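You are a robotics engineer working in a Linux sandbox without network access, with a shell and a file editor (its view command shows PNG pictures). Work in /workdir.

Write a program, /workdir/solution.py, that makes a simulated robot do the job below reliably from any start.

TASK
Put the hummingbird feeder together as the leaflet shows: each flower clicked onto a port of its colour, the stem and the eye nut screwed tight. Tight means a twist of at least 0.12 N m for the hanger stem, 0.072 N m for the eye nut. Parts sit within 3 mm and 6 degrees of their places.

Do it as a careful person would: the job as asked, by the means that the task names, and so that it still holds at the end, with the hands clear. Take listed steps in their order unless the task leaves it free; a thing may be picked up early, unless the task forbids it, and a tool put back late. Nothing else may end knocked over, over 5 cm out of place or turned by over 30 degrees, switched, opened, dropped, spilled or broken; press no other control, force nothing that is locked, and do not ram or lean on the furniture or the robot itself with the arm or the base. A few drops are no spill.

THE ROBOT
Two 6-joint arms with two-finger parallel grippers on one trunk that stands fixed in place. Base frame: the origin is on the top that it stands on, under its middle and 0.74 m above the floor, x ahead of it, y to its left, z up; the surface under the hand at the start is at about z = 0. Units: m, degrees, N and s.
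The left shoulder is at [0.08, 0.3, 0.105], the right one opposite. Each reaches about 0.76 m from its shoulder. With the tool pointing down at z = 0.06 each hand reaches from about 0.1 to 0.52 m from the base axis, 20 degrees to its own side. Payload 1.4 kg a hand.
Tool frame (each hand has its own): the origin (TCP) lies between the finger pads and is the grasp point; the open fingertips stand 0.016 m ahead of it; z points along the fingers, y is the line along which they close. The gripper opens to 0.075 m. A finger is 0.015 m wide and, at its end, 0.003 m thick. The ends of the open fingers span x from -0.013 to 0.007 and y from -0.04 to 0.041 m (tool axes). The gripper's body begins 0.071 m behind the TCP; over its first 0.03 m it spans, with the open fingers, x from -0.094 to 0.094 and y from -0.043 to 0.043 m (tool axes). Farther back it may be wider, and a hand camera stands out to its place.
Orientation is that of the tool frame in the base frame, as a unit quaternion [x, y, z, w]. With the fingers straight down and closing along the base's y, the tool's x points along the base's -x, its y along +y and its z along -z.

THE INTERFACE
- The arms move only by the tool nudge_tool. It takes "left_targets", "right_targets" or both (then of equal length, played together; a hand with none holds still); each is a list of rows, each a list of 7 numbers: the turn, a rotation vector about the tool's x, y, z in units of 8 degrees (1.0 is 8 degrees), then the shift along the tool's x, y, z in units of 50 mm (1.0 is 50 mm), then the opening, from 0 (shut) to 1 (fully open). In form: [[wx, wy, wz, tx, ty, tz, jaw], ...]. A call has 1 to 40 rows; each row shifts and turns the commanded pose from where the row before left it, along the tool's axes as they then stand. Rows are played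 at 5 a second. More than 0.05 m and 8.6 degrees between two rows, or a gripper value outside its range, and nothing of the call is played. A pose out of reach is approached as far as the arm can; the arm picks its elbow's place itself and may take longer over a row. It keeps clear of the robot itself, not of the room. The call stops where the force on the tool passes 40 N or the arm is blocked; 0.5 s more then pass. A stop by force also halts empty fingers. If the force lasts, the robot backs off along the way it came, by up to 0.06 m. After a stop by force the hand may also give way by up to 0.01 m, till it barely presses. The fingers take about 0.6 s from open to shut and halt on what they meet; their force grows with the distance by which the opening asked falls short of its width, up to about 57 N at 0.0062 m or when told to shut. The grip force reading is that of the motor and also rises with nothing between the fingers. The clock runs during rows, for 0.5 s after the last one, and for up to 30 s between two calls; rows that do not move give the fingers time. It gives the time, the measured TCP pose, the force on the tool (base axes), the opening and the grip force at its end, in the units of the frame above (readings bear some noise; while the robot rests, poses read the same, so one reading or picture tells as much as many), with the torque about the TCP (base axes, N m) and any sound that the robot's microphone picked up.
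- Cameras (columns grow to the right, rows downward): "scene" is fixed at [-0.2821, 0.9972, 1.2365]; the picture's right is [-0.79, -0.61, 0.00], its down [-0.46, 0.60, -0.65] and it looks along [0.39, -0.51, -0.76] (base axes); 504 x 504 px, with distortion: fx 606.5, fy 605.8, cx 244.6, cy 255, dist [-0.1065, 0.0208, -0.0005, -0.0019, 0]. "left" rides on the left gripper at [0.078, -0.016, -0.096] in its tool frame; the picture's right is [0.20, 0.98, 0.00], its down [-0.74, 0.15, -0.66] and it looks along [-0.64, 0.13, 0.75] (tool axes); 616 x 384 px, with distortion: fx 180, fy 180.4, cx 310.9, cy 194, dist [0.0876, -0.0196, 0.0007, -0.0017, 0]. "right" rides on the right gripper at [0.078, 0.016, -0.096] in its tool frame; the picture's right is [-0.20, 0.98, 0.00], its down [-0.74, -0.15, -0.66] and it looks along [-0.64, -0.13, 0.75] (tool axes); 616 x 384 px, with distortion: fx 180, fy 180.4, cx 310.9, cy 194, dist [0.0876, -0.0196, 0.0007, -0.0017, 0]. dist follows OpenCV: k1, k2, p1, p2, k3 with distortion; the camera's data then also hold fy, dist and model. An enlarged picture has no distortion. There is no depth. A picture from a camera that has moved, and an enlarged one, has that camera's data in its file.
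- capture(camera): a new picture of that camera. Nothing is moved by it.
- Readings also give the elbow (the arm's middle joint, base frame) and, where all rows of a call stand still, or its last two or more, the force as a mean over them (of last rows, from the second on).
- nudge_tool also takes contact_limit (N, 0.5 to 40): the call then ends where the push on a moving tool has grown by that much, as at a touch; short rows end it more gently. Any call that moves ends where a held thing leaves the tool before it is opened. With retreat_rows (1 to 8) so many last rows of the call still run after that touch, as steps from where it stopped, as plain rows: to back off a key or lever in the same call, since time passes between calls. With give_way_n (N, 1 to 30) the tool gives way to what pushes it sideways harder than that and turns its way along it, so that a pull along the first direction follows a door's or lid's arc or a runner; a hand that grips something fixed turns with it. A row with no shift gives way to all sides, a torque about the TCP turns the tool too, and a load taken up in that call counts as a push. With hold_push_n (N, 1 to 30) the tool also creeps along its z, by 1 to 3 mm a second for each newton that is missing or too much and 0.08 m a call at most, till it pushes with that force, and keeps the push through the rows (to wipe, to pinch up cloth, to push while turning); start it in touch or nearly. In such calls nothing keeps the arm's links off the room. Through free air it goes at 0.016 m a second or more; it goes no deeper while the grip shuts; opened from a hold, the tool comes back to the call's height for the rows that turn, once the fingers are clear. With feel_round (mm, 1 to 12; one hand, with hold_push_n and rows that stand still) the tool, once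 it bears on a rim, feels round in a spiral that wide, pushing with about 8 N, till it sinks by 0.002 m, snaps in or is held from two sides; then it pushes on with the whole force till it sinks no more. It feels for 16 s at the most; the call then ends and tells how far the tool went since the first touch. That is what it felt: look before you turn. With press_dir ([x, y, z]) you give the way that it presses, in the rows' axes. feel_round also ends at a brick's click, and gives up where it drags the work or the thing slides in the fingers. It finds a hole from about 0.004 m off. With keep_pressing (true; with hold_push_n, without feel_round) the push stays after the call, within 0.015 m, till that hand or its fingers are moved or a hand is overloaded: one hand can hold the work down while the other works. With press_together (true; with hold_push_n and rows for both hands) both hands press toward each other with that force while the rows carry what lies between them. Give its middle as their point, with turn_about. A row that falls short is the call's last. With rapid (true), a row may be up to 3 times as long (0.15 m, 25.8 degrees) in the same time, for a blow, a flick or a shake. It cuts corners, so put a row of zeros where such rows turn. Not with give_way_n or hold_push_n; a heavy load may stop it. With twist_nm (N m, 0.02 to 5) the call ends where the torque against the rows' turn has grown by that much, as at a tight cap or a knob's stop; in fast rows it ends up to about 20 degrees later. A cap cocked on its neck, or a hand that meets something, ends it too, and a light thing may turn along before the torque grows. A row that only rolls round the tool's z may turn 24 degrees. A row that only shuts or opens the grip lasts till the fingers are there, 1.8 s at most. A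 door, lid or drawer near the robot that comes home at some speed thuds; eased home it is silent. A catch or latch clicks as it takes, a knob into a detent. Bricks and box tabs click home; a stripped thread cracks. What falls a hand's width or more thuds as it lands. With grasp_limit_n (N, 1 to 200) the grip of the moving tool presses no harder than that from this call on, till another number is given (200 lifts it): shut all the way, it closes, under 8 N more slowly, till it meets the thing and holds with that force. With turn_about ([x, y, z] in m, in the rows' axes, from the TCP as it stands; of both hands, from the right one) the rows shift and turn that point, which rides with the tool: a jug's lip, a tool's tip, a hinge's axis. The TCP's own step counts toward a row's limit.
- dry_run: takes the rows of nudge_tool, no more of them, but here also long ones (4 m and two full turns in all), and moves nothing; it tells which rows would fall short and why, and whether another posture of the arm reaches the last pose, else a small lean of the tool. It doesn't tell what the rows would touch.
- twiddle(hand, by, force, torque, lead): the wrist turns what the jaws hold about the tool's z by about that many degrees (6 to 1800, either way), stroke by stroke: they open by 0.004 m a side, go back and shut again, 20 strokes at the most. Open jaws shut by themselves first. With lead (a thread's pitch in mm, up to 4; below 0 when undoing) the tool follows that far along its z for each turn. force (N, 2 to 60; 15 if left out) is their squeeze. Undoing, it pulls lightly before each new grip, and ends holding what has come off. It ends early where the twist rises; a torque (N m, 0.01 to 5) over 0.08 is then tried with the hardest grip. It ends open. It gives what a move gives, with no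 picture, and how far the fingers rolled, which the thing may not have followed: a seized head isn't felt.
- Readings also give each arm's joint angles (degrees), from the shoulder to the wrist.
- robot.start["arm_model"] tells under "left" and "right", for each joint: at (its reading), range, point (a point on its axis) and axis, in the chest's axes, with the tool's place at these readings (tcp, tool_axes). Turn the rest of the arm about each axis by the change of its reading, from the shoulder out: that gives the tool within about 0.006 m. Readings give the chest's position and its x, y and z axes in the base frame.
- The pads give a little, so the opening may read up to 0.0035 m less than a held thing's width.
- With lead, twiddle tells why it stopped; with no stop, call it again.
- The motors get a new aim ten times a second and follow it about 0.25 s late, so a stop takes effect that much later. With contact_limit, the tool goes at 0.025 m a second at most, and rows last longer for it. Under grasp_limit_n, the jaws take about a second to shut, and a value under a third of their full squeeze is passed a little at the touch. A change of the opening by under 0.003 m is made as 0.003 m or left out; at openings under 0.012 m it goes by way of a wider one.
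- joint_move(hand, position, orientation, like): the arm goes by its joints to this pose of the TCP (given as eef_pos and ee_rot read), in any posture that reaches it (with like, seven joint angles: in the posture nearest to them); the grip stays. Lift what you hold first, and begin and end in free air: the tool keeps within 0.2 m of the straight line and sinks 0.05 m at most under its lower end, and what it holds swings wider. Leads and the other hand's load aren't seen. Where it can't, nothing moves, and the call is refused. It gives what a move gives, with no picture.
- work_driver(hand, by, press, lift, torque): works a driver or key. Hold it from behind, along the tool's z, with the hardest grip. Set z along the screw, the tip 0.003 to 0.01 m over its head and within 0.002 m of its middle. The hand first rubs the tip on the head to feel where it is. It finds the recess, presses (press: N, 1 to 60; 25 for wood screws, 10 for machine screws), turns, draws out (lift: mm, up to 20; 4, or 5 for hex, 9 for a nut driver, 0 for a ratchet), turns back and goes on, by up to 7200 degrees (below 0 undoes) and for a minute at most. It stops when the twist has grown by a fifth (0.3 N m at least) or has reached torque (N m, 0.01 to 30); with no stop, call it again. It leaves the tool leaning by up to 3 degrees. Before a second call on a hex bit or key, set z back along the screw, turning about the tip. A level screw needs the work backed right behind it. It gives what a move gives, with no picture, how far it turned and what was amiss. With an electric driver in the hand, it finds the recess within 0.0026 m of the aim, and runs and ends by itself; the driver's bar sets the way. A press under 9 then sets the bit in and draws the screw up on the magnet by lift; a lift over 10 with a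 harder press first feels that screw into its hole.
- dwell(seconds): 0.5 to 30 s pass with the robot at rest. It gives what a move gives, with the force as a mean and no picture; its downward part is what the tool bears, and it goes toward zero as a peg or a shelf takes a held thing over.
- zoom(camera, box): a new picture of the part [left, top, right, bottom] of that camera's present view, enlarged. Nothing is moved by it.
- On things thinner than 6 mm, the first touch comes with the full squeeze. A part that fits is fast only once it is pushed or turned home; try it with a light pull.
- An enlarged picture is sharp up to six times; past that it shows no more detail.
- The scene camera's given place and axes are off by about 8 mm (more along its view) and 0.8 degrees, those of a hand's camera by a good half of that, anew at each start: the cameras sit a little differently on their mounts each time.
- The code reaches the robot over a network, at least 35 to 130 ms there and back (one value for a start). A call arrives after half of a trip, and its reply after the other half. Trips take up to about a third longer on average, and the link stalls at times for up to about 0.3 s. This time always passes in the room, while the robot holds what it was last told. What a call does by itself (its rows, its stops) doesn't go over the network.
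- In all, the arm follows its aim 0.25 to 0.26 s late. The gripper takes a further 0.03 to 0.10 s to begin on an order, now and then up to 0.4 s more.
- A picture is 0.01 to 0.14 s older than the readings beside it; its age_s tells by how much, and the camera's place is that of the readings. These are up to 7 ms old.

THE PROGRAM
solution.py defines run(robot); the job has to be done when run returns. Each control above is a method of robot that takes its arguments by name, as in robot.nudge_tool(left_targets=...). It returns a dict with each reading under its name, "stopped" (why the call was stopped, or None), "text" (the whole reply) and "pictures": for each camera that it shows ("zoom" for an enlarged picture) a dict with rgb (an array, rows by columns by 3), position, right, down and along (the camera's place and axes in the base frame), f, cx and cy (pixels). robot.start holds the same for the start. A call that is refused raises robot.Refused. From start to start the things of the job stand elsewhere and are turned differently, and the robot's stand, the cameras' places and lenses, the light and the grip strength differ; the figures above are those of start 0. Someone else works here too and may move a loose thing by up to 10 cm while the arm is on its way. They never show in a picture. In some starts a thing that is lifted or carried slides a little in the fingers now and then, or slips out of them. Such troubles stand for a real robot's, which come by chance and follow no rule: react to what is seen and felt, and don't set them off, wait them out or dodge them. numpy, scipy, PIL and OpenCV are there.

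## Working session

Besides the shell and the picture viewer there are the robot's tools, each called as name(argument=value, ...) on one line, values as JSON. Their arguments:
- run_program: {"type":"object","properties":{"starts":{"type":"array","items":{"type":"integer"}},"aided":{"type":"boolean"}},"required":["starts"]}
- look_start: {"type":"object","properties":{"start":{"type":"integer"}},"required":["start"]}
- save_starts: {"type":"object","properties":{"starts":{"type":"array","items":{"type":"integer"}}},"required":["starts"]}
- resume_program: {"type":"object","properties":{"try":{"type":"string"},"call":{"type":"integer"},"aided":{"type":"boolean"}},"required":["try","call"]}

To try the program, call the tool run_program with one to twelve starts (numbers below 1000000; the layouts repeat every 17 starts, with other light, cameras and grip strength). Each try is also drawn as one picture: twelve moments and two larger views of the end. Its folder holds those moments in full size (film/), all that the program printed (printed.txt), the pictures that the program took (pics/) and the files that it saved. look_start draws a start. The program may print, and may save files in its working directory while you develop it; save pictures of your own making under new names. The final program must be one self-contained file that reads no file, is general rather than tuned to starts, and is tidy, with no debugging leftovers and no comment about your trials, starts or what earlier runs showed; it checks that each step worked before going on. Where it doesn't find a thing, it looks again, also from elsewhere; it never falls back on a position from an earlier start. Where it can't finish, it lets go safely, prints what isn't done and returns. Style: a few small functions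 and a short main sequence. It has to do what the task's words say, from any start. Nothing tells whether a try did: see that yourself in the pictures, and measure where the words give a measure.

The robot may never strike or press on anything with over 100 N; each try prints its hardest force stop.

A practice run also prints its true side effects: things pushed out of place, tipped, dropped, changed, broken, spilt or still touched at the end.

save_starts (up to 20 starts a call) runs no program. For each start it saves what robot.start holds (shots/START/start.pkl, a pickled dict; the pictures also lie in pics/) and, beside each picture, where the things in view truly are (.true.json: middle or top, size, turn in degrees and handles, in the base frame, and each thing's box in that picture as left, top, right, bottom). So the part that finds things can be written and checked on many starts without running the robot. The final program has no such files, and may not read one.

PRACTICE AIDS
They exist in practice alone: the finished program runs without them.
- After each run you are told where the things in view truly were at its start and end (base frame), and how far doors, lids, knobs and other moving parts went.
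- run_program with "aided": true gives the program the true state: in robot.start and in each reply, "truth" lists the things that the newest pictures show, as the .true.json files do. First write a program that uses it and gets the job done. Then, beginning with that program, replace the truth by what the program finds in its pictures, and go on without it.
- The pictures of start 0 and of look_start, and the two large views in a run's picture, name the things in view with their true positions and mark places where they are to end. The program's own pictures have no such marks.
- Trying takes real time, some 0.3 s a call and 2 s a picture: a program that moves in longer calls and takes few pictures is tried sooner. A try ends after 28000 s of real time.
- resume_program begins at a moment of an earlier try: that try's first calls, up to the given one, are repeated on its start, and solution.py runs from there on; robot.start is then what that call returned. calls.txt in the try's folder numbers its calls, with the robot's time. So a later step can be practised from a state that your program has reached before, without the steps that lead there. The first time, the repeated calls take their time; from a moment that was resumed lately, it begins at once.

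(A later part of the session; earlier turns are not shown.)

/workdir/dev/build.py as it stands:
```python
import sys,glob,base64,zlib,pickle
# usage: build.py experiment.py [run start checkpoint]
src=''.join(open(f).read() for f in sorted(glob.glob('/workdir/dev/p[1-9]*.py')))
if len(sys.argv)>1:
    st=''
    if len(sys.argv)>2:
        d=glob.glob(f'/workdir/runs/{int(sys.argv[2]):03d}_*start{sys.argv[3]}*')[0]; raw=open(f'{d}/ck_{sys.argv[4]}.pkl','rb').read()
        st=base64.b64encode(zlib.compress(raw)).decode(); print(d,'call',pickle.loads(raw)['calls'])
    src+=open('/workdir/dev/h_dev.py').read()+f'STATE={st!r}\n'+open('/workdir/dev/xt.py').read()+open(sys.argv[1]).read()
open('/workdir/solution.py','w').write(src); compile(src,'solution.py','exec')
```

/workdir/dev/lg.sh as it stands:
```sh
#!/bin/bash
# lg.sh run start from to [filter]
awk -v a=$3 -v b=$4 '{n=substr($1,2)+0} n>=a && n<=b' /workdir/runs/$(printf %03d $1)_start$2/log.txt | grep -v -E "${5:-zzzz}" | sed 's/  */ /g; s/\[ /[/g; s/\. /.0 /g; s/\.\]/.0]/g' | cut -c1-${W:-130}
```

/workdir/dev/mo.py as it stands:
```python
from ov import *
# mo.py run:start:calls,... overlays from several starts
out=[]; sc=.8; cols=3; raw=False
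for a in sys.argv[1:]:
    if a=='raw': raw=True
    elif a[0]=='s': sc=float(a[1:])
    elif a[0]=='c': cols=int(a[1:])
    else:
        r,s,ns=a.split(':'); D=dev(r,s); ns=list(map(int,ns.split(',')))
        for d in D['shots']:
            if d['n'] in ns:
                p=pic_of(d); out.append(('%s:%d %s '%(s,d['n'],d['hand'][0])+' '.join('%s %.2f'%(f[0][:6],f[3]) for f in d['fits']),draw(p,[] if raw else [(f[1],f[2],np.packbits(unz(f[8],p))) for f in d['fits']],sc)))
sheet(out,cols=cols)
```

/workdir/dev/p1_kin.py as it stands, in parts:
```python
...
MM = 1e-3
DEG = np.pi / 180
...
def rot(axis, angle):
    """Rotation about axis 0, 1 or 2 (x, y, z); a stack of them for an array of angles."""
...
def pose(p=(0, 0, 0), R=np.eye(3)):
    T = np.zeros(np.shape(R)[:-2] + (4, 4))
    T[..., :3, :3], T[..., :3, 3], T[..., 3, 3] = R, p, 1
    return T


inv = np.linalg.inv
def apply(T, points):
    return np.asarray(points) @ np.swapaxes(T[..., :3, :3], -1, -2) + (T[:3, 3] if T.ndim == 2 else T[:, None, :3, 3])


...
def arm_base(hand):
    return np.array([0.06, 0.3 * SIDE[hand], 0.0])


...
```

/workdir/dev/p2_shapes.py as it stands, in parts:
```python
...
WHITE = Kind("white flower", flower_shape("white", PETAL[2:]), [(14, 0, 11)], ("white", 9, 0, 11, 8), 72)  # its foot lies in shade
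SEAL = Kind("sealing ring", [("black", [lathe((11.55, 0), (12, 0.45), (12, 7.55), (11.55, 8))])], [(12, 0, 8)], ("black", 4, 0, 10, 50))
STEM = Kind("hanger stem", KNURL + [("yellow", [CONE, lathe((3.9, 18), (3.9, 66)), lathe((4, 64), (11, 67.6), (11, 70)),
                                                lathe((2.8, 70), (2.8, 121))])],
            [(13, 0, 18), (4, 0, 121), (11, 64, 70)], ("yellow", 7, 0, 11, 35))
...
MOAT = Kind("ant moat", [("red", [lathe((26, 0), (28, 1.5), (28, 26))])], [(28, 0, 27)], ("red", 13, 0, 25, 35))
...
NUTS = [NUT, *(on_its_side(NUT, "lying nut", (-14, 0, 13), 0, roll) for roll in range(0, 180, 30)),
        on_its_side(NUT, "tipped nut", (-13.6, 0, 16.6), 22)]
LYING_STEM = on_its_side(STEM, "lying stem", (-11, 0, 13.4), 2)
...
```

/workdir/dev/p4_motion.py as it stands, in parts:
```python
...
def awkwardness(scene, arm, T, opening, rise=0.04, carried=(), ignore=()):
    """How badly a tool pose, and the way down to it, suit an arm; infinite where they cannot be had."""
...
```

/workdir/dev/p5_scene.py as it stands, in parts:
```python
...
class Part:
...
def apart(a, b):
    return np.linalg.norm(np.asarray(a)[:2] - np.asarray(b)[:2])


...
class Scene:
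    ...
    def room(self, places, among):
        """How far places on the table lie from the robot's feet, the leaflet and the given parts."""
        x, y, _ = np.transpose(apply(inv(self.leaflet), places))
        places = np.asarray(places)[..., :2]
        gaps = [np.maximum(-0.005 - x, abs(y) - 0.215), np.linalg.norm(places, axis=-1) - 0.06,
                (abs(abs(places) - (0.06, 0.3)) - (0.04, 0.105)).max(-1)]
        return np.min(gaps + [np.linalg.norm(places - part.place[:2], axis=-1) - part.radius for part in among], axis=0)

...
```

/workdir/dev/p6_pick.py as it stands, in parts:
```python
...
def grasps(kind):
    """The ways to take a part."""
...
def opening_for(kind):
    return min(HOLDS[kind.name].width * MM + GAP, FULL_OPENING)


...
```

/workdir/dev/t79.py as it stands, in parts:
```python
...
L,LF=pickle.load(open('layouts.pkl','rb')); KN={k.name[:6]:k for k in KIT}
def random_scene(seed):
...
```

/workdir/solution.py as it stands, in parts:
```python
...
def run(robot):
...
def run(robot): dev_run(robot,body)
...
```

run_program(starts=[0,1,2,3,5,6,8,9])

```text
start 0: the program ran to its end; ended at 271 s after 197 calls; force stops 0; side effects: none; picture: runs/037_start0/film.png
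truly, at the start (base frame, m): nectar basin middle [0.288, 0.194, 0.042], turned -93.0 degrees; perch ring middle [0.297, 0.489, 0.006], turned -83.0 degrees; feeder cover middle [0.279, -0.076, 0.011], turned -96.0 degrees; sealing ring middle [0.01, 0.469, 0.004], turned -52.0 degrees; rain guard middle [0.457, 0.111, 0.014], turned -86.0 degrees; ant moat middle [0.441, -0.027, 0.013], turned -74.0 degrees; yellow feeding flower middle [0.575, -0.065, 0.006], turned 72.0 degrees; white feeding flower middle [0.045, -0.117, 0.006], turned -17.0 degrees; yellow feeding flower middle [0.327, -0.225, 0.006], turned -50.0 degrees; white feeding flower middle [0.155, 0.148, 0.006], turned -115.0 degrees; yellow feeding flower middle [0.457, -0.183, 0.006], turned 39.0 degrees; white feeding flower middle [0.069, 0.102, 0.006], turned -110.0 degrees; hanger stem middle [0.295, 0.66, 0.061], turned -90.0 degrees; eye nut middle [0.425, 0.733, 0.013], turned 108.0 degrees; leaflet middle [0.614, 0.452, 0.133], turned -85.0 degrees; notched upright middle [0.365, -0.715, 0.043], turned -82.0 degrees
truly, at the end (base frame, m): nectar basin middle [0.253, 0.02, 0.042], turned -84.0 degrees; perch ring middle [0.252, 0.02, 0.036], turned -126.0 degrees; feeder cover middle [0.252, 0.02, 0.053], turned -150.0 degrees; sealing ring middle [0.01, 0.469, 0.004], turned -52.0 degrees; rain guard middle [0.457, 0.111, 0.014], turned -86.0 degrees; ant moat middle [0.441, -0.027, 0.013], turned -74.0 degrees; yellow feeding flower middle [0.575, -0.065, 0.006], turned 72.0 degrees; white feeding flower middle [0.045, -0.117, 0.006], turned -17.0 degrees; yellow feeding flower middle [0.327, -0.225, 0.006], turned -50.0 degrees; yellow feeding flower middle [0.457, -0.183, 0.006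], turned 39.0 degrees; white feeding flower middle [0.069, 0.102, 0.006], turned -110.0 degrees; hanger stem middle [0.292, 0.595, 0.061], turned -85.0 degrees; eye nut middle [0.361, 0.733, 0.013], turned 104.0 degrees; green treat drum middle [0.255, -0.725, 0.019], turned -83.0 degrees; notched upright middle [0.365, -0.715, 0.043], turned -82.0 degrees; treat cup middle [0.135, -0.77, 0.018], turned -90.0 degrees
lay(scene, part, goal)
    ~~~~~^^^^^^^^^^^^^^^^^^^
  File "solution.py", line 1284, in relay
    raise Failed("no way to take the " + part.kind.name)
<run_path>.Failed: no way to take the tipped nut

last CK f1 fails 7 real 586 cpu 96 rss 196

start 1: the program ran to its end; ended at 356 s after 278 calls; force stops 0; side effects: none; picture: runs/037_start1/film.png
truly, at the start (base frame, m): nectar basin middle [0.258, -0.185, 0.042], turned 174.0 degrees; perch ring middle [0.245, 0.098, 0.006], turned 172.0 degrees; feeder cover middle [0.123, -0.473, 0.011], turned -96.0 degrees; sealing ring middle [0.307, 0.342, 0.004], turned 32.0 degrees; rain guard middle [0.455, -0.381, 0.014], turned -57.0 degrees; ant moat middle [0.183, -0.672, 0.013], turned -84.0 degrees; yellow feeding flower middle [0.319, -0.56, 0.006], turned 1.0 degrees; white feeding flower middle [0.34, -0.649, 0.006], turned -96.0 degrees; yellow feeding flower middle [0.293, -0.474, 0.006], turned -79.0 degrees; white feeding flower middle [0.406, -0.65, 0.006], turned -8.0 degrees; yellow feeding flower middle [0.499, -0.606, 0.006], turned 159.0 degrees; white feeding flower middle [0.136, -0.337, 0.006], turned -126.0 degrees; hanger stem middle [0.333, 0.266, 0.061], turned -93.0 degrees; eye nut middle [0.419, 0.038, 0.013], turned -1.0 degrees; leaflet middle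 [0.585, 0.007, 0.133], turned -101.0 degrees
truly, at the end (base frame, m): nectar basin middle [0.241, 0.021, 0.042], turned -151.0 degrees; perch ring middle [0.239, 0.02, 0.036], turned -170.0 degrees; feeder cover middle [0.24, 0.021, 0.053], turned 30.0 degrees; sealing ring middle [0.307, 0.342, 0.004], turned 32.0 degrees; rain guard middle [0.455, -0.381, 0.014], turned -57.0 degrees; ant moat middle [0.183, -0.672, 0.013], turned -84.0 degrees; yellow feeding flower middle [0.319, -0.56, 0.006], turned 1.0 degrees; white feeding flower middle [0.34, -0.649, 0.006], turned -96.0 degrees; yellow feeding flower middle [0.293, -0.474, 0.006], turned -79.0 degrees; white feeding flower middle [0.406, -0.65, 0.006], turned -8.0 degrees; yellow feeding flower middle [0.499, -0.606, 0.006], turned 159.0 degrees; white feeding flower middle [0.136, -0.337, 0.006], turned -126.0 degrees; hanger stem middle [0.355, 0.281, 0.061], turned 139.0 degrees; eye nut middle [0.31, -0.277, 0.021], turned 99.0 degrees
last CK e fails 0 real 688 cpu 77 rss 196

start 2: the program ran to its end; ended at 380 s after 307 calls; force stops 0; side effects: none; picture: runs/037_start2/film.png
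truly, at the start (base frame, m): nectar basin middle [0.274, 0.04, 0.042], turned -68.0 degrees; perch ring middle [0.303, 0.274, 0.006], turned 89.0 degrees; feeder cover middle [0.278, -0.187, 0.011], turned 91.0 degrees; sealing ring middle [0.144, 0.43, 0.004], turned -49.0 degrees; rain guard middle [0.551, -0.089, 0.014], turned -136.0 degrees; ant moat middle [0.412, -0.296, 0.013], turned -16.0 degrees; yellow feeding flower middle [0.435, -0.421, 0.006], turned -79.0 degrees; white feeding flower middle [0.151, -0.265, 0.006], turned 47.0 degrees; yellow feeding flower middle [0.212, -0.308, 0.006], turned -4.0 degrees; white feeding flower middle [0.537, -0.29, 0.006], turned -71.0 degrees; yellow feeding flower middle [0.221, -0.372, 0.006], turned -177.0 degrees; white feeding flower middle [0.101, -0.061, 0.006], turned 81.0 degrees; hanger stem middle [0.308, 0.418, 0.061], turned -119.0 degrees; eye nut middle [0.231, 0.486, 0.013], turned 149.0 degrees; leaflet middle [0.574, 0.27, 0.133], turned -100.0 degrees
truly, at the end (base frame, m): nectar basin middle [0.235, 0.018, 0.042], turned -88.0 degrees; perch ring middle [0.234, 0.019, 0.036], turned 10.0 degrees; feeder cover middle [0.234, 0.019, 0.053], turned 111.0 degrees; sealing ring middle [0.144, 0.43, 0.004], turned -49.0 degrees; rain guard middle [0.551, -0.089, 0.014], turned -136.0 degrees; ant moat middle [0.412, -0.296, 0.013], turned -16.0 degrees; yellow feeding flower middle [0.435, -0.421, 0.006], turned -79.0 degrees; white feeding flower middle [0.151, -0.265, 0.006], turned 47.0 degrees; yellow feeding flower middle [0.212, -0.308, 0.006], turned -4.0 degrees; white feeding flower middle [0.537, -0.29, 0.006], turned -71.0 degrees; yellow feeding flower middle [0.221, -0.372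, 0.006], turned -177.0 degrees; white feeding flower middle [0.101, -0.061, 0.006], turned 81.0 degrees; hanger stem middle [0.327, -0.298, 0.061], turned -99.0 degrees; eye nut middle [0.354, 0.317, 0.021], turned 106.0 degrees; leaflet middle [0.574, 0.27, 0.133], turned -100.0 degrees
last CK e fails 0 real 696 cpu 50 rss 167

start 3: the program ran to its end; ended at 346 s after 279 calls; force stops 0; side effects: none; picture: runs/037_start3/film.png
truly, at the start (base frame, m): nectar basin middle [0.365, -0.157, 0.042], turned -179.0 degrees; perch ring middle [0.24, 0.104, 0.006], turned 82.0 degrees; feeder cover middle [0.232, -0.418, 0.011], turned -53.0 degrees; sealing ring middle [0.452, 0.136, 0.004], turned -126.0 degrees; rain guard middle [0.587, -0.308, 0.014], turned 75.0 degrees; ant moat middle [0.5, -0.454, 0.013], turned 171.0 degrees; yellow feeding flower middle [0.18, -0.578, 0.006], turned 147.0 degrees; white feeding flower middle [0.245, -0.696, 0.006], turned 165.0 degrees; yellow feeding flower middle [0.406, -0.496, 0.006], turned 154.0 degrees; white feeding flower middle [0.494, -0.595, 0.006], turned -105.0 degrees; yellow feeding flower middle [0.601, -0.483, 0.006], turned -34.0 degrees; white feeding flower middle [0.199, -0.639, 0.006], turned 139.0 degrees; hanger stem middle [0.427, 0.22, 0.061], turned -84.0 degrees; eye nut middle [0.351, 0.331, 0.013], turned -173.0 degrees; leaflet middle [0.603, 0.032, 0.133], turned -86.0 degrees
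truly, at the end (base frame, m): nectar basin middle [0.232, 0.025, 0.042], turned -137.0 degrees; perch ring middle [0.231, 0.024, 0.036], turned 131.0 degrees; feeder cover middle [0.232, 0.025, 0.053], turned 71.0 degrees; sealing ring middle [0.452, 0.136, 0.004], turned -126.0 degrees; rain guard middle [0.587, -0.308, 0.014], turned 75.0 degrees; ant moat middle [0.5, -0.454, 0.013], turned 171.0 degrees; yellow feeding flower middle [0.18, -0.578, 0.006], turned 147.0 degrees; white feeding flower middle [0.245, -0.696, 0.006], turned 165.0 degrees; yellow feeding flower middle [0.406, -0.496, 0.006], turned 154.0 degrees; white feeding flower middle [0.494, -0.595, 0.006], turned -105.0 degrees; yellow feeding flower middle [0.601, -0.483, 0.006], turned -34.0 degrees; white feeding flower middle [0.199, -0.639, 0.006], turned 139.0 degrees; hanger stem middle [0.405, 0.2, 0.061], turned -85.0 degrees; eye nut middle [0.305, 0.305, 0.021], turned -90.0 degrees
last CK e fails 2 real 687 cpu 80 rss 195

start 5: the program ran to its end; ended at 363 s after 284 calls; force stops 0; side effects: none; picture: runs/037_start5/film.png
truly, at the start (base frame, m): nectar basin middle [0.257, 0.265, 0.042], turned -97.0 degrees; perch ring middle [0.136, 0.527, 0.006], turned 65.0 degrees; feeder cover middle [0.185, 0.057, 0.011], turned -103.0 degrees; sealing ring middle [0.031, 0.749, 0.004], turned -169.0 degrees; rain guard middle [0.522, 0.183, 0.014], turned 138.0 degrees; ant moat middle [0.454, 0.007, 0.013], turned 89.0 degrees; yellow feeding flower middle [0.304, -0.275, 0.006], turned 73.0 degrees; white feeding flower middle [0.252, -0.17, 0.006], turned -89.0 degrees; white feeding flower middle [0.259, -0.081, 0.006], turned -89.0 degrees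; yellow feeding flower middle [0.141, -0.117, 0.006], turned 165.0 degrees; white feeding flower middle [0.419, -0.205, 0.006], turned 9.0 degrees; hanger stem middle [0.322, 0.574, 0.061], turned -96.0 degrees; eye nut middle [0.387, 0.729, 0.013], turned -171.0 degrees; leaflet middle [0.558, 0.52, 0.133], turned -89.0 degrees; notched upright middle [0.315, -0.665, 0.043], turned -82.0 degrees; green treat drum middle [0.205, -0.675, 0.019], turned -83.0 degrees
truly, at the end (base frame, m): nectar basin middle [0.254, 0.071, 0.042], turned -156.0 degrees; perch ring middle [0.255, 0.072, 0.036], turned -70.0 degrees; feeder cover middle [0.255, 0.072, 0.053], turned -110.0 degrees; sealing ring middle [0.031, 0.749, 0.004], turned -169.0 degrees; rain guard middle [0.522, 0.183, 0.014], turned 138.0 degrees; ant moat middle [0.454, 0.007, 0.013], turned 89.0 degrees; yellow feeding flower middle [0.333, -0.064, 0.006], turned 46.0 degrees; yellow feeding flower middle [0.141, -0.117, 0.006], turned 165.0 degrees; white feeding flower middle [0.419, -0.205, 0.006], turned 9.0 degrees; hanger stem middle [0.346, 0.292, 0.061], turned 89.0 degrees; eye nut middle [0.244, 0.275, 0.021], turned -179.0 degrees; notched upright middle [0.315, -0.665, 0.043], turned -82.0 degrees; green treat drum middle [0.205, -0.675, 0.019], turned -83.0 degrees; notched upright middle [0.315, -0.74, 0.043], turned -96.0 degrees; treat cup middle [0.085, -0.72, 0.018], turned -90.0 degrees; leaflet middle [0.558, 0.52, 0.133], turned -89.0 degrees
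last CK e fails 2 real 699 cpu 59 rss 167

start 6: the program ran to its end; ended at 465 s after 432 calls; force stops 0; side effects: none; picture: runs/037_start6/film.png
truly, at the start (base frame, m): nectar basin middle [0.243, -0.113, 0.042], turned -169.0 degrees; perch ring middle [0.305, 0.149, 0.006], turned -169.0 degrees; feeder cover middle [0.224, -0.349, 0.011], turned -103.0 degrees; rain guard middle [0.422, -0.28, 0.014], turned -91.0 degrees; ant moat middle [0.556, -0.466, 0.013], turned 136.0 degrees; yellow feeding flower middle [0.208, -0.51, 0.006], turned -169.0 degrees; white feeding flower middle [0.354, -0.42, 0.006], turned 2.0 degrees; yellow feeding flower middle [0.239, -0.604, 0.006], turned -29.0 degrees; white feeding flower middle [0.423, -0.433, 0.006], turned -144.0 degrees; yellow feeding flower middle [0.596, -0.221, 0.006], turned -34.0 degrees; white feeding flower middle [0.438, -0.085, 0.006], turned -121.0 degrees; hanger stem middle [0.342, 0.315, 0.061], turned -96.0 degrees; eye nut middle [0.048, 0.136, 0.013], turned 145.0 degrees; leaflet middle [0.626, 0.071, 0.133], turned -88.0 degrees
truly, at the end (base frame, m): nectar basin middle [0.24, 0.019, 0.042], turned -149.0 degrees; perch ring middle [0.239, 0.019, 0.036], turned 171.0 degrees; feeder cover middle [0.239, 0.019, 0.053], turned -10.0 degrees; rain guard middle [0.422, -0.28, 0.014], turned -91.0 degrees; ant moat middle [0.556, -0.466, 0.013], turned 136.0 degrees; yellow feeding flower middle [0.208, -0.51, 0.006], turned -169.0 degrees; white feeding flower middle [0.354, -0.42, 0.006], turned 2.0 degrees; yellow feeding flower middle [0.239, -0.604, 0.006], turned -29.0 degrees; white feeding flower middle [0.423, -0.433, 0.006], turned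 -144.0 degrees; yellow feeding flower middle [0.596, -0.221, 0.006], turned -34.0 degrees; white feeding flower middle [0.438, -0.085, 0.006], turned -121.0 degrees; hanger stem middle [0.34, 0.298, 0.061], turned 7.0 degrees; eye nut middle [0.291, 0.317, 0.021], turned -37.0 degrees
last CK e fails 2 real 892 cpu 59 rss 167

start 8: the program ran to its end; ended at 307 s after 249 calls; force stops 0; side effects: none; picture: runs/037_start8/film.png
truly, at the start (base frame, m): nectar basin middle [0.324, 0.216, 0.042], turned -106.0 degrees; perch ring middle [0.206, 0.494, 0.006], turned -4.0 degrees; feeder cover middle [0.204, -0.026, 0.011], turned 130.0 degrees; rain guard middle [0.591, 0.073, 0.014], turned -134.0 degrees; ant moat middle [0.337, -0.304, 0.013], turned -46.0 degrees; yellow feeding flower middle [0.553, -0.189, 0.006], turned 82.0 degrees; white feeding flower middle [0.404, 0.032, 0.006], turned 149.0 degrees; white feeding flower middle [0.097, 0.179, 0.006], turned -9.0 degrees; yellow feeding flower middle [0.55, -0.043, 0.006], turned 83.0 degrees; white feeding flower middle [0.478, -0.061, 0.006], turned -112.0 degrees; hanger stem middle [0.391, 0.586, 0.061], turned -53.0 degrees; eye nut middle [0.343, 0.682, 0.013], turned -147.0 degrees; leaflet middle [0.624, 0.444, 0.133], turned -89.0 degrees; notched upright middle [0.365, -0.715, 0.043], turned -82.0 degrees
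truly, at the end (base frame, m): nectar basin middle [0.247, 0.012, 0.042], turned -154.0 degrees; perch ring middle [0.246, 0.013, 0.036], turned -129.0 degrees; feeder cover middle [0.247, 0.012, 0.053], turned 150.0 degrees; rain guard middle [0.591, 0.073, 0.014], turned -134.0 degrees; ant moat middle [0.337, -0.304, 0.013], turned -46.0 degrees; yellow feeding flower middle [0.553, -0.189, 0.006], turned 82.0 degrees; white feeding flower middle [0.404, 0.032, 0.006], turned 149.0 degrees; white feeding flower middle [0.097, 0.179, 0.006], turned -9.0 degrees; yellow feeding flower middle [0.55, -0.043, 0.006], turned 83.0 degrees; white feeding flower middle [0.478, -0.061, 0.006], turned -112.0 degrees; hanger stem middle [0.335, 0.275, 0.061], turned 89.0 degrees; eye nut middle [0.354, 0.327, 0.021], turned -45.0 degrees; green treat drum middle [0.255, -0.725, 0.019], turned -83.0 degrees; notched upright middle [0.365, -0.715, 0.043], turned -82.0 degrees; treat cup middle [0.135, -0.77, 0.018], turned -90.0 degrees; notched upright middle [0.365, -0.79, 0.043], turned -96.0 degrees
last CK e fails 0 real 598 cpu 47 rss 167

start 9: the program ran to its end; ended at 169 s after 138 calls; force stops 0; side effects: none; picture: runs/037_start9/film.png
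truly, at the start (base frame, m): nectar basin middle [0.304, -0.192, 0.042], turned -92.0 degrees; perch ring middle [0.26, 0.026, 0.006], turned 83.0 degrees; feeder cover middle [0.294, -0.401, 0.011], turned -76.0 degrees; sealing ring middle [0.176, 0.238, 0.004], turned 22.0 degrees; rain guard middle [0.524, -0.335, 0.014], turned 99.0 degrees; ant moat middle [0.469, -0.53, 0.013], turned 43.0 degrees; yellow feeding flower middle [0.129, -0.469, 0.006], turned -29.0 degrees; white feeding flower middle [0.315, -0.61, 0.006], turned -117.0 degrees; yellow feeding flower middle [0.394, -0.613, 0.006], turned 153.0 degrees; white feeding flower middle [0.027, -0.61, 0.006], turned 121.0 degrees; yellow feeding flower middle [0.303, -0.542, 0.006], turned -93.0 degrees; white feeding flower middle [0.122, -0.619, 0.006], turned 170.0 degrees; hanger stem middle [0.487, 0.229, 0.061], turned -56.0 degrees; eye nut middle [0.277, 0.287, 0.013], turned -5.0 degrees; leaflet middle [0.63, 0.039, 0.133], turned -87.0 degrees
truly, at the end (base frame, m): nectar basin middle [0.242, 0.021, 0.042], turned -96.0 degrees; perch ring middle [0.24, 0.022, 0.036], turned 29.0 degrees; feeder cover middle [0.241, 0.022, 0.053], turned -30.0 degrees; sealing ring middle [0.176, 0.238, 0.004], turned 22.0 degrees; rain guard middle [0.524, -0.335, 0.014], turned 99.0 degrees; ant moat middle [0.469, -0.53, 0.013], turned 43.0 degrees; yellow feeding flower middle [0.129, -0.469, 0.006], turned -29.0 degrees; white feeding flower middle [0.315, -0.61, 0.006], turned -117.0 degrees; yellow feeding flower middle [0.394, -0.613, 0.006], turned 153.0 degrees; white feeding flower middle [0.027, -0.61, 0.006], turned 121.0 degrees; yellow feeding flower middle [0.303, -0.542, 0.006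], turned -93.0 degrees; white feeding flower middle [0.122, -0.619, 0.006], turned 170.0 degrees; hanger stem middle [0.511, 0.268, 0.011], turned -40.0 degrees; eye nut middle [0.277, 0.287, 0.013], turned -5.0 degrees; leaflet middle [0.63, 0.039, 0.133], turned -87.0 degrees
lay(scene, part, goal)
    ~~~~~^^^^^^^^^^^^^^^^^^^
  File "solution.py", line 1284, in relay
    raise Failed("no way to take the " + part.kind.name)
<run_path>.Failed: no way to take the lying stem

last CK d0 fails 7 real 406 cpu 38 rss 167
```

```bash
cd /workdir/dev; cp clean_035.py ../solution.py; for s in 0 1 2 3 5 6 8 9; do echo "== $s"; grep -h "DROPPED\|FOUND\|FAILED" ../runs/037_start$s/log.txt | cut -c1-90 | uniq -f2 | tail -n 14; done 2>&1 | cut -c1-100; W=170 ./lg.sh 37 0 185 200 'creep\|held' | head -20
```

```text
== 0
[165 227s] DROPPED hanger stem 85.7 118.1 [287.4 572.5 197.9]
[168 230s] FOUND hanger stem [292.9 623.5   0. ]
[181 244s] DROPPED hanger stem 60.0 70.6 [284.2 562.4 147.9]
[184 247s] FOUND hanger stem [292.3 595.    0. ]
[188 254s] FAILED: the lying nut is not as it was left
[197 270s] FOUND tipped nut [353.3 734.2   0. ]
[197 270s] FAILED: no way to take the tipped nut
== 1
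[168 227s] DROPPED hanger stem 23.6 95.9 [326.7 244.9 174.7]
[171 230s] FOUND hanger stem [330.7 260.7   0. ]
[183 243s] DROPPED hanger stem 14.3 75.7 [324.1 244.6 152.7]
[186 246s] FOUND lying stem [299.  242.7   0. ]
[236 310s] DROPPED eye nut 30.6 116.4 [ 350.4 -286.2  136.3]
[239 312s] FOUND lying nut [ 311.  -199.5    0. ]
[270 345s] DROPPED eye nut 62.2 87.3 [ 302.7 -241.6  106.5]
[276 351s] FOUND eye nut [ 312.4 -279.5    0. ]
== 2
[154 200s] DROPPED hanger stem 21.5 111.3 [309.9 397.4 189. ]
[157 201s] FOUND lying stem [331.6 428.2   0. ]
[204 255s] DROPPED hanger stem 57.4 99.8 [322.4 246.6 178.2]
[207 258s] FOUND lying stem [300.6 257.    0. ]
[261 326s] DROPPED eye nut 51.5 74.4 [303.7 250.   89.5]
[270 338s] FOUND eye nut [305.7 279.4   0. ]
[285 355s] DROPPED eye nut 26.7 114.9 [298.2 252.4 134.9]
[288 357s] FOUND lying nut [295.7 327.9   0. ]
== 3
[83 129s] FAILED: the perch ring slipped out of the fingers
[88 136s] FOUND perch ring [298.3  89.2   0. ]
[180 238s] DROPPED hanger stem 34.8 61.6 [409.9 190.2 139.4]
[183 241s] FOUND hanger stem [426.6 201.5   0. ]
[196 254s] DROPPED hanger stem 21.1 61.9 [408.5 189.3 140.4]
[199 257s] FOUND hanger stem [416.1 192.3   0. ]
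[203 263s] FAILED: the lying nut is not as it was left
[206 266s] FOUND lying nut [306.4 384.4   0. ]
[238 300s] DROPPED eye nut 67.7 93.4 [334.1 236.7 113.3]
[244 307s] FOUND eye nut [363.7 276.4   0. ]
[258 321s] DROPPED eye nut 43.4 72.2 [341.9 235.2  90.4]
[261 324s] FOUND tipped nut [353.3 297.    0. ]
== 5
[120 156s] DROPPED hanger stem 62.5 96.9 [306.7 517.4 176. ]
[123 159s] FOUND lying stem [287.  565.5   0. ]
[153 194s] DROPPED hanger stem 0.0 82.4 [342.8 297.1 160.3]
[156 195s] FOUND hanger stem [344.9 299.    0. ]
[207 259s] DROPPED eye nut 0.0 60.1 [244.1 284.2  80. ]
[213 265s] FOUND eye nut [382.6 302.    0. ]
[217 268s] FAILED: the eye nut is not as it was left
[229 290s] FOUND lying nut [208.  215.1   0. ]
[245 314s] FAILED: the lying nut is not as it was left
[248 319s] FOUND lying nut [255.8 319.6   0. ]
[279 358s] DROPPED eye nut 0.0 77.2 [262.8 270.9  95.2]
[282 360s] FOUND eye nut [240.  280.1   0. ]
== 6
[128 170s] DROPPED hanger stem 34.2 73.8 [329.8 286.  148.9]
[131 172s] FOUND hanger stem [336.2 305.3   0. ]
[143 184s] DROPPED hanger stem 51.1 82.3 [317.2 256.  158. ]
[146 188s] FOUND lying stem [286.6 298.4   0. ]
[210 244s] FAILED: no way to bring the lying stem
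[406 434s] DROPPED eye nut 94.1 114.0 [292.9 280.4 130.9]
[412 442s] FOUND eye nut [305.6 336.5   0. ]
[427 460s] DROPPED eye nut 68.9 63.0 [287.9 274.1  79. ]
[430 462s] FOUND eye nut [294.2 319.1   0. ]
== 8
[133 163s] DROPPED hanger stem 28.4 94.8 [379.4 566.3 182.2]
[136 166s] FOUND lying stem [398.6 541.5   0. ]
[169 211s] DROPPED hanger stem 58.5 64.7 [321.8 248.6 141.6]
[172 214s] FOUND hanger stem [329.4 280.4   0. ]
[220 270s] DROPPED eye nut 37.9 91.4 [356.7 334.7 110.1]
[223 273s] FOUND eye nut [357.7 350.4   0. ]
[238 290s] DROPPED eye nut 74.5 107.0 [327.5 281.4 125. ]
[247 302s] FOUND eye nut [349.2 328.3   0. ]
== 9
[135 166s] DROPPED hanger stem 85.3 88.9 [422.2 177.7 169.8]
[138 169s] FOUND lying stem [483.4 228.1   0. ]
[138 169s] FAILED: no way to take the lying stem
[185 247s] grasp left [55.0 44.0 -18.0 -59.0 -22.0 -33.0] 1 l40:10.0
[187 254s] travel left [55.0 42.0 -24.0 -51.0 -22.0 -33.0] lean 40
[188 254s] look lying nut False [418.7 728.1 0.0 ] tilt [0.0 0.0]
[188 254s] FAILED: the lying nut is not as it was left
[190 258s] travel left [50.0 0.0 0.0 -6.0 0.0 -90.0] lean 7
[193 264s] travel left [50.0 0.0 0.0 -6.0 0.0 90.0] lean 7
[196 270s] travel left [50.0 0.0 0.0 -6.0 0.0 0.0] lean 7
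[197 270s] FOUND tipped nut [353.3 734.2 0.0 ]
[197 270s] grasp None None 0
[197 270s] no direct pick
[197 270s] grasp None None 0
[197 270s] no direct pick
[197 270s] grasp None None 0
[197 270s] no direct pick
[197 270s] FAILED: no way to take the tipped nut
[197 270s] grasp None None 0
[197 270s] no direct pick
[197 270s] grasp None None 0
[197 270s] no direct pick
[197 270s] grasp None None 0
```

```bash
cd /workdir/dev; cat > t82.py <<'E'
from t79 import *
def feasible(sc,part):
    return min(awkwardness(sc,arm,part.pose@g,opening_for(part.kind),ignore=[part]) for arm in sc.arms[:1] for g in dv.grasps(part.kind))
sc=random_scene(0); sc.parts=[sc.feeder]; sc.feeder.pose=pose([.25,-.3,0]); sc.leaflet=pose([.9,0,0])
for kind in (NUTS[-1],NUTS[1],LYING_STEM):
    print(kind.name)
    for r in (.09,.11,.13,.16,.2,.4,.46,.5,.53,.56,.59):
        print('  r %.2f'%r,' '.join('%4.0f'%feasible(sc,Part(kind,pose(arm_base('left')+rot(2,.5)@[r,0,0],rot(2,.5+a*DEG)))) for a in range(0,181,15)))
E
python3 t82.py; python3 mo.py 37:0:197 2>&1 | tail -2
```

```text
tipped nut
  r 0.09  inf    6    5    5    6    8  inf    6    6    4    6    7  inf
  r 0.11    5    3    2    2    3    5    5    4    2    2    3    5    5
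  r 0.13    2    1    0    0    1    2    3    1    1    0    1    2    2
  r 0.16    1    1    0    0    1    1    1    1    0    0    0    1    1
  r 0.20    0    0    0    0    0    0    0    0    0    0    0    0    0
  r 0.40    0    0    0    0    0    0    0    0    0    0    1    1    1
  r 0.46    1    1    1    2    2    1    1    1    1    2    2    1    1
  r 0.50    2    2    2    3    2    2    2    2    2    3    2    2    2
  r 0.53    2    2    3    3    3    2    2    2    3    3    3    2    2
  r 0.56    3    3    3    5    3    3    3    3    3    4    4    3    3
  r 0.59    3    4    5    7    5    4    4    4    5    7    6    4    4
lying nut
  r 0.09  inf    6    5    5    6    8  inf    6    6    4    6    7  inf
  r 0.11    5    3    2    2    3    5    5    4    2    2    3    5    5
  r 0.13    2    1    0    0    1    2    3    1    1    0    1    2    2
  r 0.16    1    1    0    0    1    1    1    1    0    0    0    1    1
  r 0.20    0    0    0    0    0    0    0    0    0    0    0    0    0
  r 0.40    0    0    0    0    0    0    0    0    0    0    1    1    1
  r 0.46    1    1    1    2    2    1    1    1    1    2    2    1    1
  r 0.50    2    2    2    3    2    2    2    2    2    3    2    2    2
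  r 0.53    2    2    3    3    3    2    2    2    3    3    3    2    2
  r 0.56    3    3    3    5    3    3    3    3    3    4    4    3    3
  r 0.59    3    4    5    7    5    4    4    4    5    7    6    4    4
lying stem
  r 0.09    2    1    1    1    0    3    5  inf  inf  inf  inf  inf  inf
  r 0.11    1    1    0    0    0    0    3    5    7  inf  inf  inf  inf
  r 0.13    0    0    0    0    0    0    1    3    4    4  inf  inf  inf
  r 0.16    0    0    0    0    0    0    1    1    1    1    6  inf    7
  r 0.20    0    0    0    0    0    1    1    1    1    0    1    2    2
  r 0.40    1    1    1    1    1    1    1    1    1    0    0    0    0
  r 0.46    2    2    2    2    3    3    3    2    2    1    1    1    1
  r 0.50    3    3    3    3    4    6  inf    6    3    2    1    1    1
  r 0.53    4    4    4    5    7    9  inf  inf    5    3    2    2    2
  r 0.56    6    6    6    9  inf  inf  inf  inf    7    3    2    2    2
  r 0.59    9   10  inf  inf  inf  inf  inf  inf  inf    5    3    2    2
```

```bash
cd /workdir/dev; cat > t83.py <<'E'
from t79 import *
def feasible(sc,part):
    return min(awkwardness(sc,arm,part.pose@g,opening_for(part.kind),ignore=[part]) for arm in sc.arms for g in dv.grasps(part.kind) if apart(part.place,arm_base(arm.hand))<.66)
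sc=random_scene(0); sc.parts=[sc.feeder]; sc.feeder.pose=pose([.45,-.5,0]); sc.leaflet=pose([.9,0,0])
kind={'s':SEAL,'f':WHITE,'t':STEM,'m':MOAT}[sys.argv[1]]
ys=np.arange(0,.47,.02); print('     ',' '.join('%3.0f'%(y*1e3) for y in ys))
for x in np.arange(.16,-.05,-.015):
    print('%4.0f '%(x*1e3),' '.join('  #' if sc.room(np.array([x,y,0]),[])<0 else ('%3.0f'%feasible(sc,Part(kind,pose([x,y,0])))).replace('inf','  X') for y in ys),flush=True)
if sys.argv[1]=='s':
  R=[]
  for s in range(17):
    t=LF[s]; lf=pose([*t['centre'][:2],0],rot(2,(t['yaw']+90)*DEG))@pose([-.0965,0,0])
    for n,x,y in L[s]:
        u=apply(inv(lf),[x*MM,y*MM,0]); R.append((round(max(-u[0],abs(u[1])-.21)*1e3),n,s,*np.int32(u[:2]*1e3).tolist()))
  print(sorted(R)[:12])
  print(sorted((round(np.hypot(x-60,abs(y)-300)),n[:4],x-60,abs(y)-300) for s in L for n,x,y in L[s])[:22])
  print(sorted((round(np.hypot(x,y)),n[:4],x,y) for s in L for n,x,y in L[s])[:10])
E
(timeout 500 python3 t83.py s > m1.txt &); timeout 500 python3 t83.py t > m2.txt; sleep 5; cat m1.txt m2.txt
```

```text
        0  20  40  60  80 100 120 140 160 180 200 220 240 260 280 300 320 340 360 380 400 420 440 460
 160    0   0   0   0   0   0   0   0   0   0   0   0   1   1   2   2   2   1   1   0   0   0   0   0
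 145    0   0   0   0   0   0   0   0   0   0   0   0   2   3   4   3   4   3   2   1   1   0   0   0
 130    0   0   0   0   0   0   0   0   0   0   1   2   3   5   6   6   5   5   3   3   2   0   0   0
 115    0   0   0   0   0   0   0   0   0   0   1   3   4   7   X   X   X   6   5   4   2   1   0   0
 100    1   1   0   0   0   0   0   0   0   1   2   3   6   X   X   X   X   X   X   6   4   2   0   0
  85    3   2   1   1   0   0   0   0   0   2   #   #   #   #   #   #   #   #   #   #   #   3   1   0
  70    4   3   2   2   1   0   0   0   1   3   #   #   #   #   #   #   #   #   #   #   #   3   1   0
  55    #   #   4   3   1   1   0   0   1   3   #   #   #   #   #   #   #   #   #   #   #   3   1   0
  40    #   #   #   3   2   1   1   0   1   3   #   #   #   #   #   #   #   #   #   #   #   2   1   0
  25    #   #   #   4   3   1   1   1   1   2   #   #   #   #   #   #   #   #   #   #   #   1   0   0
  10    #   #   #   4   3   2   2   1   1   2   3   5   7   9   X   X   X   X   X   3   1   0   0   0
        0  20  40  60  80 100 120 140 160 180 200 220 240 260 280 300 320 340 360 380 400 420 440 460
 160    0   0   0   0   0   0   0   0   0   0   0   0   1   1   2   2   2   1   1   0   0   0   0   0
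 145    0   0   0   0   0   0   0   0   0   0   0   1   1   3   4   5   5   3   2   1   0   0   0   0
 130    0   0   0   0   0   0   0   0   0   0   0   2   3   5   X   X   8   5   3   1   1   0   0   0
 115    0   0   0   0   0   0   0   0   0   0   1   2   6   X   X   X   X   X   5   3   1   0   0   0
 100    0   0   0   0   0   0   0   0   0   0   2   4   6   X   X   X   X   X   X   4   2   0   0   0
  85    1   1   0   0   0   0   0   0   0   1   #   #   #   #   #   #   #   #   #   #   #   1   0   0
  70    2   2   1   1   0   0   0   0   0   1   #   #   #   #   #   #   #   #   #   #   #   1   0   0
  55    #   #   2   1   1   0   0   0   0   1   #   #   #   #   #   #   #   #   #   #   #   0   0   0
  40    #   #   #   2   1   1   0   0   0   1   #   #   #   #   #   #   #   #   #   #   #   1   0   0
  25    #   #   #   2   1   1   1   0   0   0   #   #   #   #   #   #   #   #   #   #   #   0   0   0
  10    #   #   #   3   2   1   1   1   1   1   1   3   5   X   X   X   X   X   7   3   1   0   0   0
  -5    #   #   #   4   3   2   1   1   1   0   1   2   4   6   X   X   X   X   6   2   1   0   0   0
 -20    #   #   #   4   3   2   1   1   0   1   0   1   2   4  11   X   X   6   4   1   1   0   0   0
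 -35    #   #   #   4   2   2   1   1   0   1   #   #   #   #   #   #   #   #   #   #   #   0   0   0
 -50    #   #   5   3   2   1   1   0   0   0   #   #   #   #   #   #   #   #   #   #   #   0   0   0
```

```bash
cd /workdir/dev; sleep 20; tail -n 7 m1.txt | cut -c1-900
```

```text
  -5    #   #   #   4   3   2   1   1   1   1   3   4   4   5   8   X   X   X   6   4   2   0   0   0
 -20    #   #   #   5   2   1   1   1   1   1   1   2   2   4   6   7   7   6   4   3   2   0   0   0
 -35    #   #   #   4   2   1   1   0   0   1   #   #   #   #   #   #   #   #   #   #   #   0   0   0
 -50    #   #   5   3   2   1   0   0   0   0   #   #   #   #   #   #   #   #   #   #   #   0   0   0
[(34, 'hanger', 9, -34, 195), (38, 'sealin', 3, -38, 107), (56, 'hanger', 3, -56, 193), (62, 'hanger', 16, -62, 254), (70, 'lying ', 1, -70, 3), (71, 'lying ', 11, -70, 62), (71, 'white ', 13, 52, -281), (73, 'hanger', 10, -73, 201), (73, 'lying ', 5, -72, 212), (77, 'rain g', 15, -77, -249), (79, 'yellow', 6, 59, -288), (82, 'lying ', 0, -77, 292)]
[(87, 'whit', 77, 40), (102, 'whit', 96, -35), (106, 'lyin', 98, -41), (110, 'whit', 56, 95), (117, 'seal', 81, -85), (121, 'lyin', 64, -103), (121, 'whit', 30, -117), (123, 'yell', 105, -65), (124, 'whit', 113, 52), (125, 'yell', 47, -116), (130, 'whit', -30, 126), (132, 'seal', 115, -64), (137, 'yell', -48, 128), (141, 'yell', 132, -50), (143, 'yell', -31, -140), (146, 'yell', 103, 104), (147, 'whit', -26, 145), (151, 'whit', -31, -148), (155, 'whit', -23, 153), (157, 'yell', 78, 136), (157, 'yell', 157, 9), (159, 'seal', 6, 159)]
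[(82, 'whit', 0, 82), (84, 'seal', 66, 52), (86, 'seal', 71, 49), (114, 'lyin', 56, 99), (121, 'whit', 105, -60), (122, 'whit', 67, 102), (125, 'whit', 42, -118), (128, 'seal', 116, -54), (139, 'lyin', 44, 132), (155, 'whit', 29, -152)]
```

```bash
cd /workdir/dev; cat > t84.py <<'E'
from t79 import *
sc=random_scene(6); dv.Scene=lambda robot: sc; dv.survey=lambda s: None
class Rb: Refused=KeyError
dv.run(Rb()); print([a.held for a in sc.arms],[np.round(a.q/DEG) for a in sc.arms])
E
python3 t84.py; python3 build.py; cmp ../solution.py clean_035.py && echo same; grep -n -i "open(\|pickle\|truth\|print(\|start [0-9]\|trial\|debug" ../solution.py
```

```text
Stopped: no way to take the lying nut. Not done: mount eye nut, screw eye nut.
[None, None] [array([ 45., -10.,   8., -10.,   0.,   0.]), array([-45., -10.,   8., -10.,   0.,   0.])]
same
1618:        print("The feeder is put together.")
1620:        print("Stopped: %s. Not done: %s." % (failure, ", ".join(step.__name__ + " " + kind[0].name for step, *kind in steps if kind)))
```

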